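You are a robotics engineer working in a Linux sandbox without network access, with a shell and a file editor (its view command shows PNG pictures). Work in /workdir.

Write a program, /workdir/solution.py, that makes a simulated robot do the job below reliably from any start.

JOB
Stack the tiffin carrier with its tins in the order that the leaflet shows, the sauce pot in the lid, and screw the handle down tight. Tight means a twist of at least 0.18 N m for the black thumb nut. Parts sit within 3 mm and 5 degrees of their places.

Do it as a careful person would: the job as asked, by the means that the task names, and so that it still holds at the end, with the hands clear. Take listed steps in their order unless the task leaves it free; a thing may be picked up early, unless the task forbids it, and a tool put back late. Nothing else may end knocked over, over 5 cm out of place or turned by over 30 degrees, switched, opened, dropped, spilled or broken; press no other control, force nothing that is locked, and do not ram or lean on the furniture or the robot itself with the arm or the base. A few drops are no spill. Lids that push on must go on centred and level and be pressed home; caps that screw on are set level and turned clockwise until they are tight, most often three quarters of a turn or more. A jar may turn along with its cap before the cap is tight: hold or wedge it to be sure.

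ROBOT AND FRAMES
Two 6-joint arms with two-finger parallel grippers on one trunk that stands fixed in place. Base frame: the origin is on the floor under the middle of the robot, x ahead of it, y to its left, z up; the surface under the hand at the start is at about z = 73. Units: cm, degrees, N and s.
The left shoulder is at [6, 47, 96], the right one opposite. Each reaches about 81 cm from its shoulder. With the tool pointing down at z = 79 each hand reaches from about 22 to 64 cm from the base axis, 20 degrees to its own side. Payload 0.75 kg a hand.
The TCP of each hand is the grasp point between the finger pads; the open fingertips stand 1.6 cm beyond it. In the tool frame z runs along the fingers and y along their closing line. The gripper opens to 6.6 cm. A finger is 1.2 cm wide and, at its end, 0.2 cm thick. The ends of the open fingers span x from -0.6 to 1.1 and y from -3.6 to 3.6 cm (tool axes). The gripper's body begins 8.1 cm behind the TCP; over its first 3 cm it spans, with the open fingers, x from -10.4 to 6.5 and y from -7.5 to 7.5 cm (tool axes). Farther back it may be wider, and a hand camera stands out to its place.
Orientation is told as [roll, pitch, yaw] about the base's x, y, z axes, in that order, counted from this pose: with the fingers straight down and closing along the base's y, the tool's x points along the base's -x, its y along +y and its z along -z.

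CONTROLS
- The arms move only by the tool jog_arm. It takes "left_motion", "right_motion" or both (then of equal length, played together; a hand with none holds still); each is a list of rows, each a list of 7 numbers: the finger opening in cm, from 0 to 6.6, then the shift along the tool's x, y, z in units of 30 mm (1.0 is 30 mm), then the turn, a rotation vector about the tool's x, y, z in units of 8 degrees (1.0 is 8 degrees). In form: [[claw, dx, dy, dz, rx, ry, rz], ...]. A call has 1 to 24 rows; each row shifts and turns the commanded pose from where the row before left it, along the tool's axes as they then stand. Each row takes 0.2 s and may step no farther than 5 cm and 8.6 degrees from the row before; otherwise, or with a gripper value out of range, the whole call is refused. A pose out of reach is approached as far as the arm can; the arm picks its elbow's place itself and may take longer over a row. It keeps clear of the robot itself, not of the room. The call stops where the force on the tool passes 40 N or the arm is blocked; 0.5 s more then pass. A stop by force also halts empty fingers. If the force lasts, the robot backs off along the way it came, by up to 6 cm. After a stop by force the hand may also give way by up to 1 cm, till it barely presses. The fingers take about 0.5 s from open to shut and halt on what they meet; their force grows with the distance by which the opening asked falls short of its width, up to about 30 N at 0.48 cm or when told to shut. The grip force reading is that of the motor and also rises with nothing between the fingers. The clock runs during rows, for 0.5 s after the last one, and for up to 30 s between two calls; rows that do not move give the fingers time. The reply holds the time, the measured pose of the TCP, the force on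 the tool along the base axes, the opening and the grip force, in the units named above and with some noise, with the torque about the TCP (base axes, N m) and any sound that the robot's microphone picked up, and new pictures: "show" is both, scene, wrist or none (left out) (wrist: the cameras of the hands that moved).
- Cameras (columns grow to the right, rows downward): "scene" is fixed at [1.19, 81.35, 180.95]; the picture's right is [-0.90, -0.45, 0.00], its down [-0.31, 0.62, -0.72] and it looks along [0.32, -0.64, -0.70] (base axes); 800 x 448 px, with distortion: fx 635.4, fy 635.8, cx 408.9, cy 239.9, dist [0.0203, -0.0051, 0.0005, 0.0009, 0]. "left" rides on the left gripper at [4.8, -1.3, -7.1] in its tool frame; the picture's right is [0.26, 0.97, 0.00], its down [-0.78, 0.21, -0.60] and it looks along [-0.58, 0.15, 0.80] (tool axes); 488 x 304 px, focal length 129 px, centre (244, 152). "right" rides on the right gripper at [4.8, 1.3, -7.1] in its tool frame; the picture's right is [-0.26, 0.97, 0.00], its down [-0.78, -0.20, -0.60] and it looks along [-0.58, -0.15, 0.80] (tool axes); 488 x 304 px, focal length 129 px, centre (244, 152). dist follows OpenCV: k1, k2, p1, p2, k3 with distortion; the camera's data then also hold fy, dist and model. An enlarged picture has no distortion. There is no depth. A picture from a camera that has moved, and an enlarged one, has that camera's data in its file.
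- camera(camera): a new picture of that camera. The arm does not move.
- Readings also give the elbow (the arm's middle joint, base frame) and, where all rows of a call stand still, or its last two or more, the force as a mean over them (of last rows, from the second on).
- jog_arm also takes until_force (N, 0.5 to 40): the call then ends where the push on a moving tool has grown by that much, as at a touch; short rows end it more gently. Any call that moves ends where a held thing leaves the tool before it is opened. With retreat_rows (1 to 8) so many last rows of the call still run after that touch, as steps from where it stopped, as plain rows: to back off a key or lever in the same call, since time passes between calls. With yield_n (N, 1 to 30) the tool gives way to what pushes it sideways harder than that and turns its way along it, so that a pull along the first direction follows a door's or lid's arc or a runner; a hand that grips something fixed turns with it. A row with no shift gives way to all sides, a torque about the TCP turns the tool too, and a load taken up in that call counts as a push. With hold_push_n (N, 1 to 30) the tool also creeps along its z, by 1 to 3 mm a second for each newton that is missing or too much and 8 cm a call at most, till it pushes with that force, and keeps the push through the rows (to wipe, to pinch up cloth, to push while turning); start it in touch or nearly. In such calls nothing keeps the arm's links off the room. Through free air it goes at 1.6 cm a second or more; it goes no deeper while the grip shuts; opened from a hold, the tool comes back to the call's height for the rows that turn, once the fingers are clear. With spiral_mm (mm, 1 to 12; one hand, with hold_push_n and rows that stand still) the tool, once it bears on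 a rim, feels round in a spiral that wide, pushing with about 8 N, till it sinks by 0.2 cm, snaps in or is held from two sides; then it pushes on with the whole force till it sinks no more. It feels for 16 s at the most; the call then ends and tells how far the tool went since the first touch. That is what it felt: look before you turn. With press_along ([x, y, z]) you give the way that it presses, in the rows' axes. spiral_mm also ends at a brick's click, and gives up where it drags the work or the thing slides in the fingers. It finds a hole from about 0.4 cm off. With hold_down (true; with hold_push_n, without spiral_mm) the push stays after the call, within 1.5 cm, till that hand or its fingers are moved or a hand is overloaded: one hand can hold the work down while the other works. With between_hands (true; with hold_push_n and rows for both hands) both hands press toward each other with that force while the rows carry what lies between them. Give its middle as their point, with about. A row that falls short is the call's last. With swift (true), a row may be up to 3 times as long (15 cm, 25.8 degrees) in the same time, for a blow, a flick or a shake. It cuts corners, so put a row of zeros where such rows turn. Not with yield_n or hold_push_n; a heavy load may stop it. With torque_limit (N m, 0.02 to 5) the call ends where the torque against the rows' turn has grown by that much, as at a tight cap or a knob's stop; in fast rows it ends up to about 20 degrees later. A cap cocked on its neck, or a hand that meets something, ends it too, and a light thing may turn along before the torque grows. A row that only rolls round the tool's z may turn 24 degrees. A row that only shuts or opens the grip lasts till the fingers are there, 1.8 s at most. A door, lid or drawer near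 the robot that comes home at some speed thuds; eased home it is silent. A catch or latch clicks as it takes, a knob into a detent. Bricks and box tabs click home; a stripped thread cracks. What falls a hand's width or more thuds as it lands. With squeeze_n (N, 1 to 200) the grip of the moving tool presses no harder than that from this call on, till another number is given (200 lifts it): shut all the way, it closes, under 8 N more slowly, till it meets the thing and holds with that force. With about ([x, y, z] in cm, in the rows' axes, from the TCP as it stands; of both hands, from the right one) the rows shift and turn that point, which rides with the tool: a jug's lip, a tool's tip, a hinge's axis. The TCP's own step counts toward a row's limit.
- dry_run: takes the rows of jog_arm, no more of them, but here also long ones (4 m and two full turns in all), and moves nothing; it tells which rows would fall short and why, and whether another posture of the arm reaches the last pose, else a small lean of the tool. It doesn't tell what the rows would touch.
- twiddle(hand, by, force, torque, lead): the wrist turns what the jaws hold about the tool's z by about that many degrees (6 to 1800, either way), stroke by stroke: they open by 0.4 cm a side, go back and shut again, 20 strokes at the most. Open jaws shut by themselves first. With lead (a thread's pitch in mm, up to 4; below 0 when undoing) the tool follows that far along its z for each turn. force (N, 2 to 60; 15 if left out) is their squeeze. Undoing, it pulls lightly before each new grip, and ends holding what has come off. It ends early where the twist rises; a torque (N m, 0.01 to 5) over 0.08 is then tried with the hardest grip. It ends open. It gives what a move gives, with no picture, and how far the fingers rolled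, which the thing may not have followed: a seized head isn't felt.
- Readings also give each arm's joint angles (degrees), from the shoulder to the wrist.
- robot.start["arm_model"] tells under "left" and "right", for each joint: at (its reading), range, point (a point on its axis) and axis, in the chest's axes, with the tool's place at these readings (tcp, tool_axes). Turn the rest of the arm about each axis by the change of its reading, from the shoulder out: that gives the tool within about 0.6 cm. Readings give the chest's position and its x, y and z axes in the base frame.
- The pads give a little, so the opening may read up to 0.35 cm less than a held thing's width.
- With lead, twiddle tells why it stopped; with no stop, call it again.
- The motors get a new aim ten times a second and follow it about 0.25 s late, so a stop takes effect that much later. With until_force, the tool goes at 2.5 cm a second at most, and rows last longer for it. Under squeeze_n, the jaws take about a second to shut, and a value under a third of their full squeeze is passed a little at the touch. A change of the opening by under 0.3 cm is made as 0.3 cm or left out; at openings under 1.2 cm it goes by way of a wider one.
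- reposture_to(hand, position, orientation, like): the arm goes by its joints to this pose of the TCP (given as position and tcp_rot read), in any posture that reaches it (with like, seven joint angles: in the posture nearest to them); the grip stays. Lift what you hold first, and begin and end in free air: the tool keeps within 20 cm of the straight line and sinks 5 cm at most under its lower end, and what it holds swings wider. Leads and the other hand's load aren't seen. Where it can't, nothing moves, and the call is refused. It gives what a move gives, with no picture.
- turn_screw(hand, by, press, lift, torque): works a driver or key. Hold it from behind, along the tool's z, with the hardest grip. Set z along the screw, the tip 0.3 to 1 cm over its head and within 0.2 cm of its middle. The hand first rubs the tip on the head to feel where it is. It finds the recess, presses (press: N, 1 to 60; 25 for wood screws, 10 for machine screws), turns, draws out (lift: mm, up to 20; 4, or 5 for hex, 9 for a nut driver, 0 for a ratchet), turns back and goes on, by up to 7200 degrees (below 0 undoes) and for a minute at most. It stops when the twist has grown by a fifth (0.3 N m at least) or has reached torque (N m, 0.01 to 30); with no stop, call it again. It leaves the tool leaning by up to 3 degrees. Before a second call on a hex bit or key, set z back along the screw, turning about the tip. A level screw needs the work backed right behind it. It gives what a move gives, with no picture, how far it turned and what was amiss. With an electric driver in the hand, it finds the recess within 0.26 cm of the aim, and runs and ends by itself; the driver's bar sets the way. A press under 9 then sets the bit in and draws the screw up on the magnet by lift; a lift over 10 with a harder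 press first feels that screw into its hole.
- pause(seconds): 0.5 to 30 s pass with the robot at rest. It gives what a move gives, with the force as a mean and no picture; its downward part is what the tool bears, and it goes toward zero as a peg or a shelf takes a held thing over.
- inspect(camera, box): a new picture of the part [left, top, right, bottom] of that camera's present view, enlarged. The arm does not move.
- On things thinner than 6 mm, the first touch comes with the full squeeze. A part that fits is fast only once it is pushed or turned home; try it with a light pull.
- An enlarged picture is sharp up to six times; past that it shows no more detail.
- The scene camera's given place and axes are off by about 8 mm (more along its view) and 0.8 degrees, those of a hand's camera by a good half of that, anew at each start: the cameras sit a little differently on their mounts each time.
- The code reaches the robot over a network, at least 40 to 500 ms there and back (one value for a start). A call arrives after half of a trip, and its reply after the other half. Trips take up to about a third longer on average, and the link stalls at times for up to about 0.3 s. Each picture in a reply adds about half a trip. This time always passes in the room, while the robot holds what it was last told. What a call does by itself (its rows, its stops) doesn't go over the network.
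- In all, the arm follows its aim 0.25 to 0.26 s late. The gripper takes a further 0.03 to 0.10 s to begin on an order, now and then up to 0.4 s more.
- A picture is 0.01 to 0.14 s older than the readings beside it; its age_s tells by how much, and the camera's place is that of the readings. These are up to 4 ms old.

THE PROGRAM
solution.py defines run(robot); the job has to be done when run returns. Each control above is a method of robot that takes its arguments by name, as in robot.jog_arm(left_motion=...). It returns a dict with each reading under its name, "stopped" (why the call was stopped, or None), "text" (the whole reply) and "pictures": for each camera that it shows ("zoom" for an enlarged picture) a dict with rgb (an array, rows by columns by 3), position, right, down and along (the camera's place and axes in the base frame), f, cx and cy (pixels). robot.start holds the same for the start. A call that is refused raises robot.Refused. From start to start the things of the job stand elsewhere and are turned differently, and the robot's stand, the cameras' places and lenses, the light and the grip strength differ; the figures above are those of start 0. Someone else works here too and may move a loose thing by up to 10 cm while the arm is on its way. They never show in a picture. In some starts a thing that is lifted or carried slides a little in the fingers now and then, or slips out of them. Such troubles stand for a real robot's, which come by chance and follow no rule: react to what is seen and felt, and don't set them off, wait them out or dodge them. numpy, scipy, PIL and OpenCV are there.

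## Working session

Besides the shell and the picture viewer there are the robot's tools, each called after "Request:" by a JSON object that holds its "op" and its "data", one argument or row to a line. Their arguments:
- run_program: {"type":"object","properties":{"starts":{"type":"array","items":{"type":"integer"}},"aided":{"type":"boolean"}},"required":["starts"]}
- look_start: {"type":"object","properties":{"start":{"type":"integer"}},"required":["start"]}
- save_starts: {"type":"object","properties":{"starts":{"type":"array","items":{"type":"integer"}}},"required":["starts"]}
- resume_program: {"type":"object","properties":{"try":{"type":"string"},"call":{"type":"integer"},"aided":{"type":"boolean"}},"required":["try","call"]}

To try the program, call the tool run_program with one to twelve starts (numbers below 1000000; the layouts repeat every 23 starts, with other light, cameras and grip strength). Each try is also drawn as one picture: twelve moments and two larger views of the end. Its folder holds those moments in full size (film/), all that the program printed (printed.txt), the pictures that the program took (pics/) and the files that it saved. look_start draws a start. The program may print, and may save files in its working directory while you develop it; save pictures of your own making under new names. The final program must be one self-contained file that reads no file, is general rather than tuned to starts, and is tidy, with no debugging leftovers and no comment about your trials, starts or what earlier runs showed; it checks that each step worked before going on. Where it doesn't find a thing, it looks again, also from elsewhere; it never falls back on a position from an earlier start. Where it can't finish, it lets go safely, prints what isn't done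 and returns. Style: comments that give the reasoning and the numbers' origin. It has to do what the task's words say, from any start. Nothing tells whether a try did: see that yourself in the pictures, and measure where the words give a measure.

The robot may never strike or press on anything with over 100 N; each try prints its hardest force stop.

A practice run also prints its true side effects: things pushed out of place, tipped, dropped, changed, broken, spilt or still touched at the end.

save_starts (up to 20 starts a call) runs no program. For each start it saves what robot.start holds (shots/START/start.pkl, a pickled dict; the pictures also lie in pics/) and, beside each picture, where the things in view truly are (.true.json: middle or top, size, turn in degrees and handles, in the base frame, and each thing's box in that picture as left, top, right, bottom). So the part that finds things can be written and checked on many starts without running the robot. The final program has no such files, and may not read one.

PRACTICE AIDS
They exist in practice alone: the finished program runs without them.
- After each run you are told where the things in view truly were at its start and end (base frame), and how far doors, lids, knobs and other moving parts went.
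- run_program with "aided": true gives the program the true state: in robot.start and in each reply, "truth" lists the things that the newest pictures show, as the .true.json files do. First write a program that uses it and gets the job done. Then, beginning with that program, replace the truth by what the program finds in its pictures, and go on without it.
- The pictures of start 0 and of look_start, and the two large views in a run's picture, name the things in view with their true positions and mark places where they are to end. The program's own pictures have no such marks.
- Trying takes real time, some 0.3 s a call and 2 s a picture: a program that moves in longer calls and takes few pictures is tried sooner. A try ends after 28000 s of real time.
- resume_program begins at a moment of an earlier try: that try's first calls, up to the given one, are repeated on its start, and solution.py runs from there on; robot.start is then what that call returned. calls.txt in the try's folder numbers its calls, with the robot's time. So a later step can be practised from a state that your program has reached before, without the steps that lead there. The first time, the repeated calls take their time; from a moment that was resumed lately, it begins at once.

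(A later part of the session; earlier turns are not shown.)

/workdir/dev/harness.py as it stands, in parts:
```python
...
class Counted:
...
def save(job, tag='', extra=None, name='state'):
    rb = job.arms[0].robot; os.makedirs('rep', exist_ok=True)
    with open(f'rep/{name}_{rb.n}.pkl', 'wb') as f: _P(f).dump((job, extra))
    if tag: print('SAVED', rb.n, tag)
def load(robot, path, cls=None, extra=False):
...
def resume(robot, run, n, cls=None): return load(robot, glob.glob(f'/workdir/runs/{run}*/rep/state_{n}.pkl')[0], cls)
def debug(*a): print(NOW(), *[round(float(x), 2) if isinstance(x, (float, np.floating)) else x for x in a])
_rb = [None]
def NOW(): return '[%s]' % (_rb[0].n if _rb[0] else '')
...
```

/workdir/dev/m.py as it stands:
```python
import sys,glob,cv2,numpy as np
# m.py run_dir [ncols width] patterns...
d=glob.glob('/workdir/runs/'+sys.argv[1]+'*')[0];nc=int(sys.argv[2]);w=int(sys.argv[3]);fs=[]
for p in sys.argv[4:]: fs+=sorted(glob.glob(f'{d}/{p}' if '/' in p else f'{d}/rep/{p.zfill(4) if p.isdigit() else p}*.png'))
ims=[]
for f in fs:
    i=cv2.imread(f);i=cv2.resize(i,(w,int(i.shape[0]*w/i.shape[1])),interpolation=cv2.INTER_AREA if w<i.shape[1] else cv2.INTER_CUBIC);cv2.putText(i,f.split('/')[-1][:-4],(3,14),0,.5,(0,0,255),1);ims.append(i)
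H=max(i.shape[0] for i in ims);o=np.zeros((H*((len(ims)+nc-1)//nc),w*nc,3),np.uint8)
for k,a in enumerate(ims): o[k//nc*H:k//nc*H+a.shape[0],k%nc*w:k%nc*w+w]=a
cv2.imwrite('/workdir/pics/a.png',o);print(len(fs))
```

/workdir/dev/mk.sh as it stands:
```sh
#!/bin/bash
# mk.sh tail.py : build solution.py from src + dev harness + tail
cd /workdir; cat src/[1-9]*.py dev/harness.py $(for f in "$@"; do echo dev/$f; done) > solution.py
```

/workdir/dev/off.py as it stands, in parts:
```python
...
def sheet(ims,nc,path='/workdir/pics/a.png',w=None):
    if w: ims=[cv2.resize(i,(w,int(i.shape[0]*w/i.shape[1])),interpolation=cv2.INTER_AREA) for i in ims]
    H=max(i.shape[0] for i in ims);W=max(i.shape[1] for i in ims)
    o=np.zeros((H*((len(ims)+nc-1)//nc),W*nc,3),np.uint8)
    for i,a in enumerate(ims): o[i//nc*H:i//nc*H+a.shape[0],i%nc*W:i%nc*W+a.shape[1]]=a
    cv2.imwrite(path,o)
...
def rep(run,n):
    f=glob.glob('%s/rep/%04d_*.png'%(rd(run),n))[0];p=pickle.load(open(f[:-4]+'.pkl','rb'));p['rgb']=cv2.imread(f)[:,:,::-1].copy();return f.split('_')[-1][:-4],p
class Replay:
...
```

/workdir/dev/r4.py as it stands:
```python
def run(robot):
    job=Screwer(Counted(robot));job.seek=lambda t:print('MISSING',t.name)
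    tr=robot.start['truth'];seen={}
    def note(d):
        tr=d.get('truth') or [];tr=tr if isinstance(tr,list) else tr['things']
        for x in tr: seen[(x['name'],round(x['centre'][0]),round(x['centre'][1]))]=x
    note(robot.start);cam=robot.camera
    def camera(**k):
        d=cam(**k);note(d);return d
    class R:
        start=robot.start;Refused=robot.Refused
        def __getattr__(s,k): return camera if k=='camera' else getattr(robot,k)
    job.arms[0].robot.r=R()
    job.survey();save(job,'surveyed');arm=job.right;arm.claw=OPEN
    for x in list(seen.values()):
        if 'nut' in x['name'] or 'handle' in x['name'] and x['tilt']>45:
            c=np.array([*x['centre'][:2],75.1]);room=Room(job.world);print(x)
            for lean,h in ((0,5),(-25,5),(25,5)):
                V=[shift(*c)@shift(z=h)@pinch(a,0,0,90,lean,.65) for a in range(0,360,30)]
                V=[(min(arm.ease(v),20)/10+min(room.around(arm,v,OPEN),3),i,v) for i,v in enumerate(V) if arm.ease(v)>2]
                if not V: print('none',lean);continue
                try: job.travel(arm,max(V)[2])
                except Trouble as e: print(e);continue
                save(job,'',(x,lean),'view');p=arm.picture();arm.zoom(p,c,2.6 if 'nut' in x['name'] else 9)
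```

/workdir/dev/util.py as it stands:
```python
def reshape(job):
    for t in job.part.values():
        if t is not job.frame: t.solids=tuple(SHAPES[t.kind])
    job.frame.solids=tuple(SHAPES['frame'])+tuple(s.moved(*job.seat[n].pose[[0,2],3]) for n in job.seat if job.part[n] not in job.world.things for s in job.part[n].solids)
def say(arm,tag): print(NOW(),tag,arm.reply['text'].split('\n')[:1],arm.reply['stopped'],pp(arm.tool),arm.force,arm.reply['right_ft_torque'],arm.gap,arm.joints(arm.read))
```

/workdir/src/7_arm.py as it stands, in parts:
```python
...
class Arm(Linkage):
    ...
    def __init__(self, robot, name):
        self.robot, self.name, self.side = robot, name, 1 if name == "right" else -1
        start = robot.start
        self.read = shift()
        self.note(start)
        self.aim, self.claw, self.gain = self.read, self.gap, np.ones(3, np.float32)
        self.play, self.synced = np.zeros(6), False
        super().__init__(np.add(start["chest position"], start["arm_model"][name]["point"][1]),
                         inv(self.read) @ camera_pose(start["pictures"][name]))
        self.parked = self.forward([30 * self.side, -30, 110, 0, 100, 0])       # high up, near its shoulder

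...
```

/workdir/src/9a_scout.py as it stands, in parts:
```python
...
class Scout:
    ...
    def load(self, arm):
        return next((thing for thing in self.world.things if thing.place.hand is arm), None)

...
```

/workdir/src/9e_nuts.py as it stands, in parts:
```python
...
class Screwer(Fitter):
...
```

```bash
cd /workdir && sed -i 's/self.aim, self.claw, self.gain = self.read, self.gap, np.ones(3, np.float32)/self.aim, self.claw, self.gain = self.read, OPEN, np.ones(3, np.float32)/' src/7_arm.py && python - <<'E'
s=open('dev/harness.py').read()
s=s.replace("def debug(*a): print(NOW(), *[round(float(x), 2) if isinstance(x, (float, np.floating)) else x for x in a])",
"LOG = [None]\ndef debug(*a): print(NOW(), *[round(float(x), 2) if isinstance(x, (float, np.floating)) else x for x in a], file=LOG[0], flush=True)")
s=s.replace("    if tag: print('SAVED', rb.n, tag)","    if tag: debug('SAVED', tag)")
s=s.replace("#ONLINE\n","#ONLINE\nLOG[0] = open('log.txt', 'a')\n")
open('dev/harness.py','w').write(s)
s=open('dev/r4.py').read()
s=s.replace("job=Screwer(Counted(robot));job.seek=lambda t:print('MISSING',t.name)","Scout.seek=lambda s,t:print('MISSING',t.name);job=Screwer(Counted(robot))").replace("print(x)","debug(x)")
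open('dev/r4.py','w').write(s)
E
rm -rf runs/034*; dev/mk.sh util.py r4.py
```

```text
(no output)
```

Request:
{"op": "run_program", "data": {
  "starts": [31,33,39,40,44,32,35],
  "aided": true
}}

```text
start 31: the program ran to its end; ended at 123 s after 57 calls; force stops 0; side effects: none; picture: runs/035_start31/film.png
truly, at the start (base frame, cm): green enamel tin middle [30.9, -12.1, 75.6], turned -112.0 degrees; red enamel tin middle [53.5, 14.2, 75.6], turned -90.0 degrees; white enamel tin middle [50.5, -30.6, 75.6], turned 43.0 degrees; yellow enamel tin middle [38.0, 14.2, 75.6], turned -90.0 degrees; carrier lid middle [51.6, 37.0, 74.6], turned -23.0 degrees; orange sauce pot middle [27.6, 9.0, 75.1], turned -14.0 degrees; carrier handle middle [37.4, -52.2, 76.1], turned -143.0 degrees; black thumb nut middle [25.7, -31.5, 74.3], turned -90.0 degrees; black thumb nut middle [53.5, -48.4, 74.8], turned -32.0 degrees; blue prep board middle [44.5, -6.3, 73.4], turned -90.0 degrees; carrier frame middle [47.5, -6.3, 83.0], turned -90.0 degrees
truly, at the end (base frame, cm): green enamel tin middle [30.9, -12.1, 75.6], turned -112.0 degrees; red enamel tin middle [53.5, 14.2, 75.6], turned -90.0 degrees; white enamel tin middle [50.5, -30.6, 75.6], turned 43.0 degrees; yellow enamel tin middle [38.0, 14.2, 75.6], turned -90.0 degrees; carrier lid middle [51.6, 37.0, 74.6], turned -23.0 degrees; orange sauce pot middle [27.6, 9.0, 75.1], turned -14.0 degrees; carrier handle middle [37.4, -52.2, 76.1], turned -143.0 degrees; black thumb nut middle [25.7, -31.5, 74.3], turned -90.0 degrees; black thumb nut middle [57.4, -41.4, 74.8], turned -29.0 degrees; tiffin leaflet middle [73.5, -13.2, 86.3], turned -92.0 degrees; carrier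 frame middle [47.5, -6.3, 83.0], turned -90.0 degrees; blue prep board middle [44.5, -6.3, 73.4], turned -90.0 degrees

start 33: the program ran to its end; ended at 113 s after 56 calls; force stops 0; side effects: none; picture: runs/035_start33/film.png
truly, at the start (base frame, cm): green enamel tin middle [48.0, -26.8, 75.6], turned -90.0 degrees; red enamel tin middle [61.0, 15.2, 75.6], turned -89.0 degrees; white enamel tin middle [63.5, -26.8, 75.6], turned -90.0 degrees; yellow enamel tin middle [43.1, 16.4, 75.6], turned -52.0 degrees; carrier lid middle [62.4, 37.9, 74.6], turned -13.0 degrees; orange sauce pot middle [38.6, 32.5, 75.1], turned -111.0 degrees; carrier handle middle [57.9, -47.1, 76.1], turned -103.0 degrees; black thumb nut middle [68.4, -47.0, 74.8], turned -25.0 degrees; black thumb nut middle [35.0, -41.4, 74.3], turned 90.0 degrees; blue prep board middle [54.5, -6.3, 73.4], turned -90.0 degrees; carrier frame middle [57.5, -6.3, 83.0], turned -90.0 degrees
truly, at the end (base frame, cm): green enamel tin middle [48.0, -26.8, 75.6], turned -90.0 degrees; red enamel tin middle [61.0, 15.2, 75.6], turned -89.0 degrees; white enamel tin middle [63.5, -26.8, 75.6], turned -90.0 degrees; yellow enamel tin middle [43.1, 16.4, 75.6], turned -52.0 degrees; carrier lid middle [62.4, 37.9, 74.6], turned -13.0 degrees; orange sauce pot middle [38.6, 32.5, 75.1], turned -111.0 degrees; carrier handle middle [57.9, -47.1, 76.1], turned -103.0 degrees; black thumb nut middle [68.4, -47.0, 74.8], turned -25.0 degrees; black thumb nut middle [35.0, -41.4, 74.3], turned 90.0 degrees; blue prep board middle [54.5, -6.3, 73.4], turned -90.0 degrees; carrier frame middle [57.5, -6.3, 83.0], turned -90.0 degrees
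none 0

start 39: the program ran to its end; ended at 114 s after 58 calls; force stops 0; side effects: none; picture: runs/035_start39/film.png
truly, at the start (base frame, cm): green enamel tin middle [37.9, -28.5, 75.6], turned 0.0 degrees; red enamel tin middle [53.5, 14.2, 75.6], turned -90.0 degrees; white enamel tin middle [53.5, -26.8, 75.6], turned -90.0 degrees; yellow enamel tin middle [32.5, 7.2, 75.6], turned -109.0 degrees; carrier lid middle [52.7, 35.1, 74.6], turned -49.0 degrees; orange sauce pot middle [31.8, 27.5, 75.1], turned 105.0 degrees; carrier handle middle [53.2, -43.8, 76.4], turned -176.0 degrees; black thumb nut middle [32.3, -37.7, 74.8], turned 28.0 degrees; black thumb nut middle [47.1, -52.1, 74.3], turned 167.0 degrees; carrier frame middle [47.5, -6.3, 83.0], turned -90.0 degrees; blue prep board middle [44.5, -6.3, 73.4], turned -90.0 degrees; tiffin leaflet middle [74.2, -10.0, 86.3], turned -91.0 degrees
truly, at the end (base frame, cm): green enamel tin middle [37.9, -28.5, 75.6], turned 0.0 degrees; red enamel tin middle [53.5, 14.2, 75.6], turned -90.0 degrees; white enamel tin middle [53.5, -26.8, 75.6], turned -90.0 degrees; yellow enamel tin middle [32.5, 7.2, 75.6], turned -109.0 degrees; carrier lid middle [52.7, 35.1, 74.6], turned -49.0 degrees; orange sauce pot middle [31.8, 27.5, 75.1], turned 105.0 degrees; carrier handle middle [53.2, -43.8, 76.4], turned -176.0 degrees; black thumb nut middle [32.3, -37.7, 74.8], turned 28.0 degrees; black thumb nut middle [47.1, -52.1, 74.3], turned 167.0 degrees

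start 40: the program ran to its end; ended at 126 s after 59 calls; force stops 0; side effects: none; picture: runs/035_start40/film.png
truly, at the start (base frame, cm): green enamel tin middle [33.0, -31.8, 75.6], turned -90.0 degrees; red enamel tin middle [48.5, 9.2, 75.6], turned -90.0 degrees; white enamel tin middle [48.5, -31.8, 75.6], turned -90.0 degrees; yellow enamel tin middle [33.0, 9.2, 75.6], turned -90.0 degrees; carrier lid middle [37.8, 29.4, 74.6], turned 149.0 degrees; orange sauce pot middle [23.0, 4.2, 75.1], turned 42.0 degrees; carrier handle middle [28.2, -46.7, 76.4], turned -20.0 degrees; black thumb nut middle [20.9, -35.2, 74.3], turned -94.0 degrees; black thumb nut middle [33.7, -57.2, 74.0], turned -83.0 degrees; carrier frame middle [42.5, -11.3, 83.0], turned -90.0 degrees; blue prep board middle [39.5, -11.3, 73.4], turned -90.0 degrees
truly, at the end (base frame, cm): green enamel tin middle [33.0, -31.8, 75.6], turned -90.0 degrees; red enamel tin middle [48.5, 9.2, 75.6], turned -90.0 degrees; white enamel tin middle [48.5, -31.8, 75.6], turned -90.0 degrees; yellow enamel tin middle [33.0, 9.2, 75.6], turned -90.0 degrees; carrier lid middle [37.8, 29.4, 74.6], turned 149.0 degrees; orange sauce pot middle [23.0, 4.2, 75.1], turned 42.0 degrees; carrier handle middle [28.2, -46.7, 76.4], turned -20.0 degrees; black thumb nut middle [20.9, -35.2, 74.3], turned -94.0 degrees; black thumb nut middle [33.7, -57.2, 74.0], turned -83.0 degrees

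start 44: the program ran to its end; ended at 113 s after 58 calls; force stops 0; side effects: none; picture: runs/035_start44/film.png
truly, at the start (base frame, cm): green enamel tin middle [31.9, -19.3, 75.6], turned 101.0 degrees; red enamel tin middle [53.5, 14.2, 75.6], turned -90.0 degrees; white enamel tin middle [55.9, -43.7, 75.6], turned 131.0 degrees; yellow enamel tin middle [38.0, 14.2, 75.6], turned -90.0 degrees; carrier lid middle [45.5, 34.6, 74.6], turned 154.0 degrees; orange sauce pot middle [30.8, 38.7, 74.9], turned -169.0 degrees; carrier handle middle [34.8, -44.8, 76.4], turned 8.0 degrees; black thumb nut middle [31.5, -38.0, 74.8], turned -122.0 degrees; black thumb nut middle [35.2, -54.0, 74.0], turned 14.0 degrees; blue prep board middle [44.5, -6.3, 73.4], turned -90.0 degrees; carrier frame middle [47.5, -6.3, 83.0], turned -90.0 degrees
truly, at the end (base frame, cm): green enamel tin middle [31.9, -19.3, 75.6], turned 101.0 degrees; red enamel tin middle [53.5, 14.2, 75.6], turned -90.0 degrees; white enamel tin middle [55.9, -43.7, 75.6], turned 131.0 degrees; yellow enamel tin middle [38.0, 14.2, 75.6], turned -90.0 degrees; carrier lid middle [45.5, 34.6, 74.6], turned 154.0 degrees; orange sauce pot middle [30.8, 38.7, 74.9], turned -169.0 degrees; carrier handle middle [34.8, -44.8, 76.4], turned 8.0 degrees; black thumb nut middle [31.5, -38.0, 74.8], turned -122.0 degrees; black thumb nut middle [35.2, -54.0, 74.0], turned 14.0 degrees
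MISSING nut 2

start 32: the program ran to its end; ended at 101 s after 54 calls; force stops 0; side effects: none; picture: runs/035_start32/film.png
truly, at the start (base frame, cm): green enamel tin middle [34.4, -26.8, 75.6], turned -94.0 degrees; red enamel tin middle [53.5, 14.2, 75.6], turned -90.0 degrees; white enamel tin middle [43.7, -51.1, 75.5], turned 1.0 degrees; yellow enamel tin middle [33.3, -1.1, 75.6], turned 96.0 degrees; carrier lid middle [46.5, 35.2, 74.6], turned 100.0 degrees; orange sauce pot middle [30.4, 29.1, 75.1], turned 98.0 degrees; carrier handle middle [51.3, -34.5, 76.4], turned 73.0 degrees; black thumb nut middle [44.2, -30.1, 74.8], turned 21.0 degrees; black thumb nut middle [31.3, -51.2, 74.1], turned 26.0 degrees; carrier frame middle [47.5, -6.3, 83.0], turned -90.0 degrees; blue prep board middle [44.5, -6.3, 73.4], turned -90.0 degrees; tiffin leaflet middle [76.8, -3.9, 86.3], turned -82.0 degrees
truly, at the end (base frame, cm): green enamel tin middle [34.4, -26.8, 75.6], turned -94.0 degrees; red enamel tin middle [53.5, 14.2, 75.6], turned -90.0 degrees; white enamel tin middle [43.7, -51.1, 75.5], turned 1.0 degrees; yellow enamel tin middle [33.3, -1.1, 75.6], turned 96.0 degrees; carrier lid middle [46.5, 35.2, 74.6], turned 100.0 degrees; orange sauce pot middle [30.4, 29.1, 75.1], turned 98.0 degrees; carrier handle middle [51.3, -34.5, 76.4], turned 73.0 degrees; black thumb nut middle [44.2, -30.1, 74.8], turned 21.0 degrees; black thumb nut middle [31.3, -51.2, 74.1], turned 26.0 degrees

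start 35: the program ran to its end; ended at 118 s after 64 calls; force stops 0; side effects: none; picture: runs/035_start35/film.png
truly, at the start (base frame, cm): green enamel tin middle [40.3, -30.2, 75.6], turned 83.0 degrees; red enamel tin middle [58.5, 14.2, 75.6], turned -90.0 degrees; white enamel tin middle [56.3, -44.8, 75.6], turned 89.0 degrees; yellow enamel tin middle [40.5, 15.5, 75.6], turned -172.0 degrees; carrier lid middle [53.3, 34.1, 74.6], turned 116.0 degrees; orange sauce pot middle [33.2, 35.6, 75.1], turned 89.0 degrees; carrier handle middle [40.7, -53.1, 74.0], turned 1.0 degrees; black thumb nut middle [35.7, -10.9, 74.8], turned 37.0 degrees; black thumb nut middle [62.4, -21.2, 74.8], turned 149.0 degrees; blue prep board middle [49.5, -6.3, 73.4], turned -90.0 degrees; carrier frame middle [52.5, -6.3, 83.0], turned -90.0 degrees
truly, at the end (base frame, cm): green enamel tin middle [40.3, -30.2, 75.6], turned 83.0 degrees; red enamel tin middle [58.5, 14.2, 75.6], turned -90.0 degrees; white enamel tin middle [56.3, -44.8, 75.6], turned 89.0 degrees; yellow enamel tin middle [40.5, 15.5, 75.6], turned -172.0 degrees; carrier lid middle [53.3, 34.1, 74.6], turned 116.0 degrees; orange sauce pot middle [33.2, 35.6, 75.1], turned 89.0 degrees; carrier handle middle [40.7, -53.1, 74.0], turned 1.0 degrees; black thumb nut middle [35.7, -10.9, 74.8], turned 37.0 degrees; black thumb nut middle [62.4, -21.2, 74.8], turned 149.0 degrees; carrier frame middle [52.5, -6.3, 83.0], turned -90.0 degrees; blue prep board middle [49.5, -6.3, 73.4], turned -90.0 degrees; tiffin leaflet middle [81.6, 1.6, 86.3], turned -81.0 degrees
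MISSING handle
none 0
```

```bash
cd /workdir/dev && cat > t15.py <<'E'
from off import *
ims=[]
for d in sorted(glob.glob('/workdir/runs/035_*')):
    run=os.path.basename(d)
    for f in sorted(glob.glob(d+'/rep/view_*.pkl'),key=lambda f:int(f.split('_')[-1][:-4])):
        n=int(f.split('_')[-1][:-4]);job,(x,lean)=load(Replay(run,n),f,extra=True)
        if x['tilt']<5 and x['centre'][2]>74.5 and run[-2:] not in('39','44'): continue
        try: name,p=rep(run,n+2)
        except: continue
        im=p['rgb'][:,:,::-1].copy()
        if 'nut' in x['name']: im=im[:,92:396]
        im=cv2.resize(im,(304,int(304*im.shape[0]/im.shape[1])))
        cv2.putText(im,'%s n%d t%d z%.1f l%d'%(run[-2:],n,x['tilt'],x['centre'][2],lean),(3,14),0,.5,(0,0,255),1);ims.append(im)
sheet(ims,6)
E
python t15.py
```

```text
(no output)
```

View /workdir/pics/a.png

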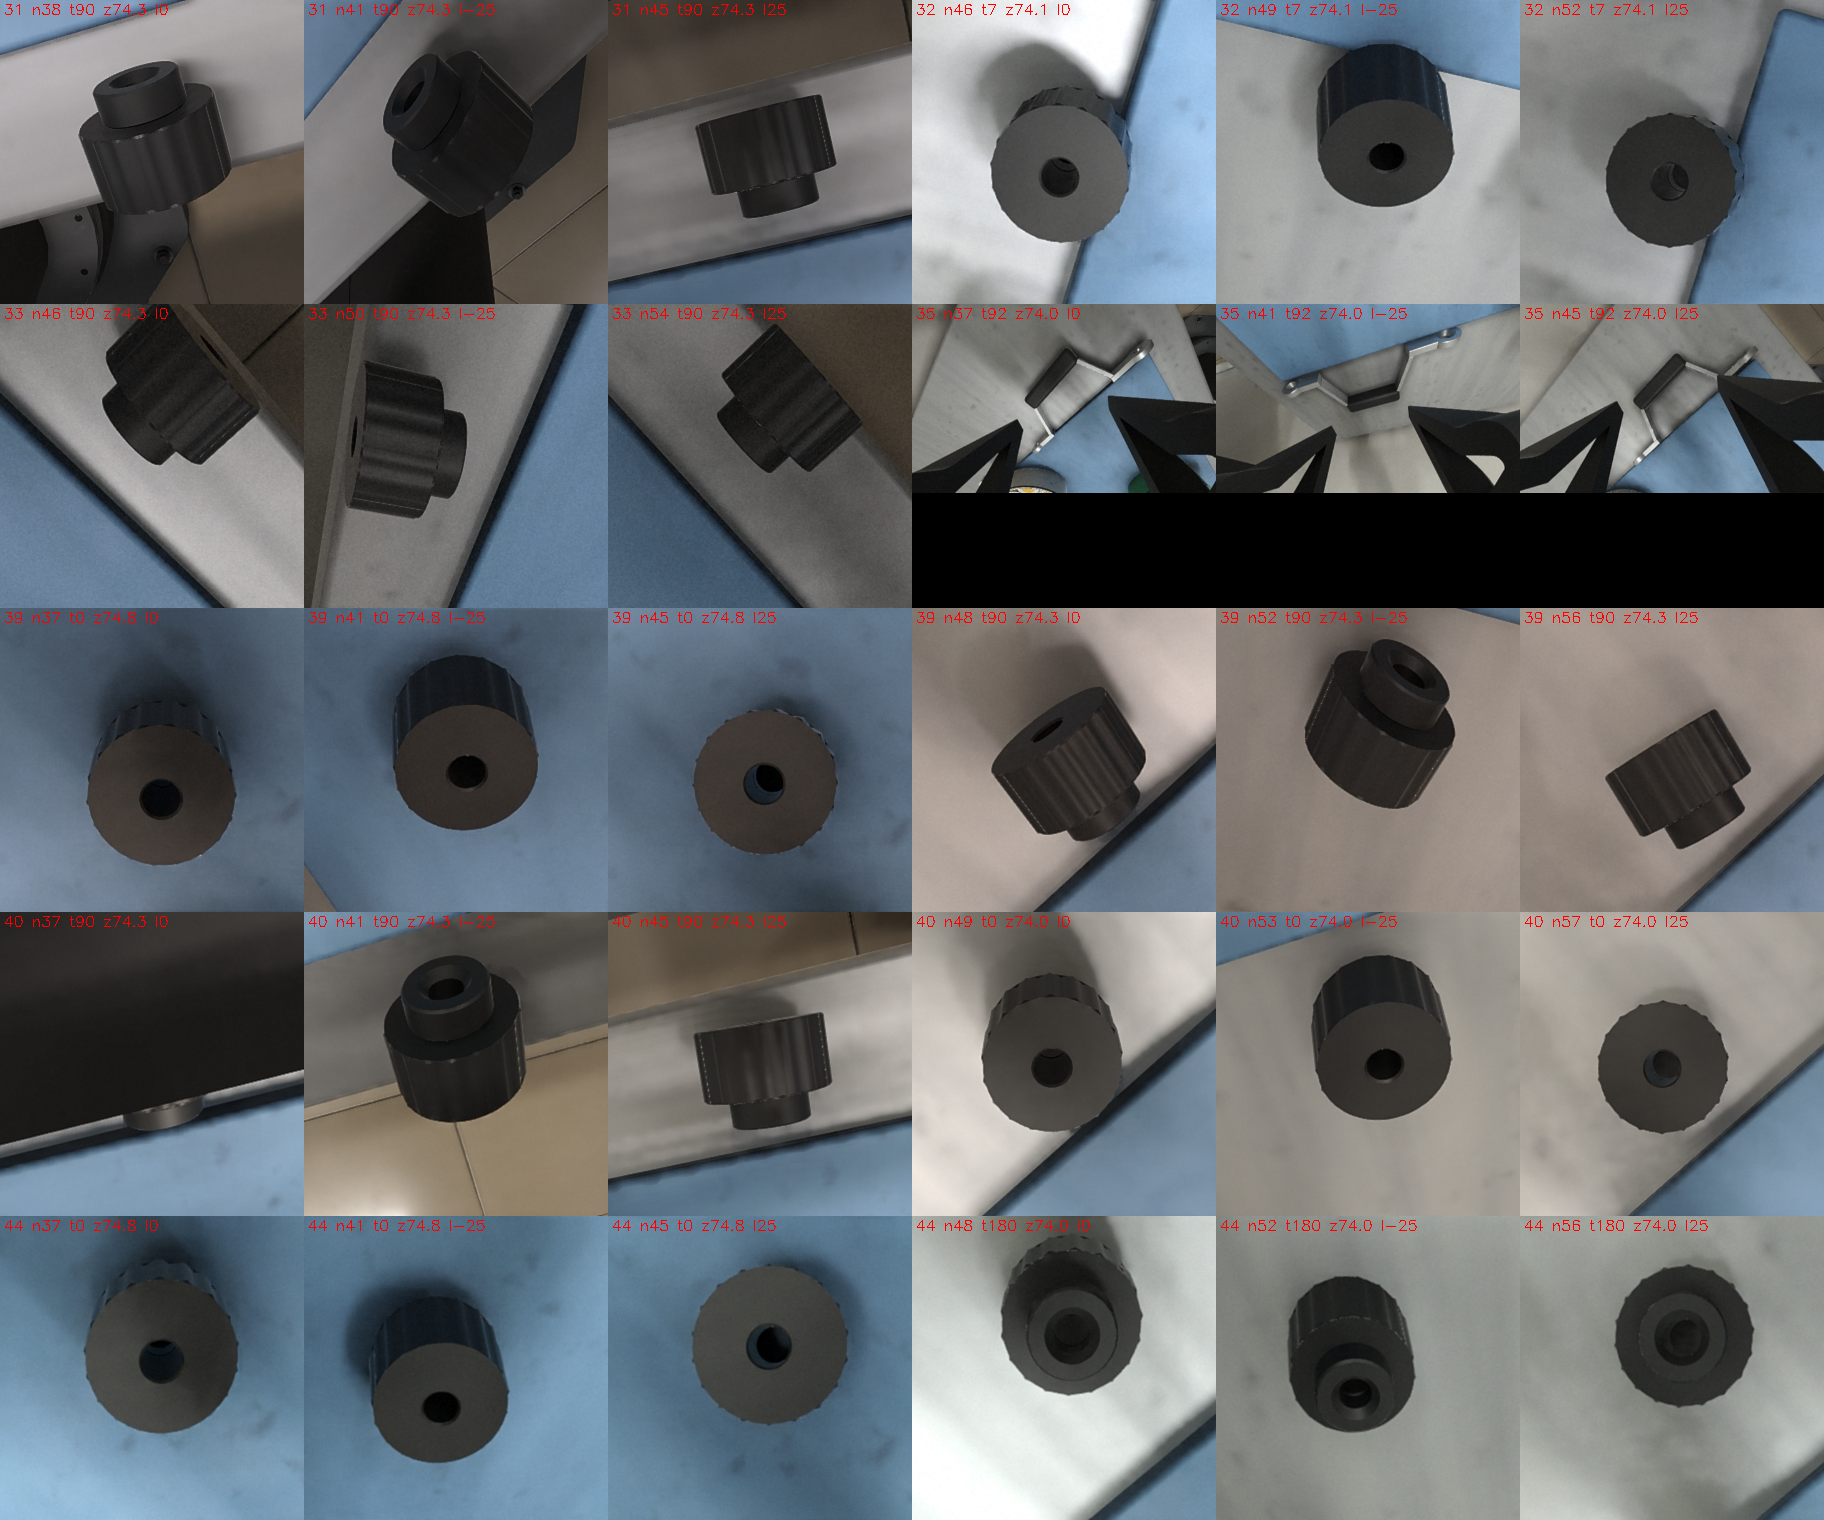

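```bash
cd /workdir && python dev/m.py 035_start40 3 620 23 33 38 42 46 pics/000_scene.png; python - <<'E'
import pickle
for st in (0,5,17,8,10):
    s=pickle.load(open(f'/workdir/shots/{st}/start.pkl','rb'));print(st,s['chest position'],s['arm_model']['right']['point'][:2],s['pictures']['scene']['position'])
E
```

```text
6
0 [0.01, 0.0, 95.99] [[6.0, -47.0, -4.8], [6.0, -47.0, 0.0]] [  1.19  81.35 180.95]
5 [-0.01, 0.0, 96.0] [[6.0, -47.0, -4.8], [6.0, -47.0, 0.0]] [ -3.7   80.68 186.27]
17 [-0.01, 0.0, 96.0] [[6.0, -47.0, -4.8], [6.0, -47.0, 0.0]] [-23.59  51.9  192.71]
8 [-0.01, -0.02, 96.0] [[6.0, -47.0, -4.8], [6.0, -47.0, 0.0]] [ -3.74  88.54 178.53]
10 [-0.0, 0.02, 95.99] [[6.0, -47.0, -4.81], [6.0, -47.0, 0.0]] [  0.31  75.11 185.38]
```

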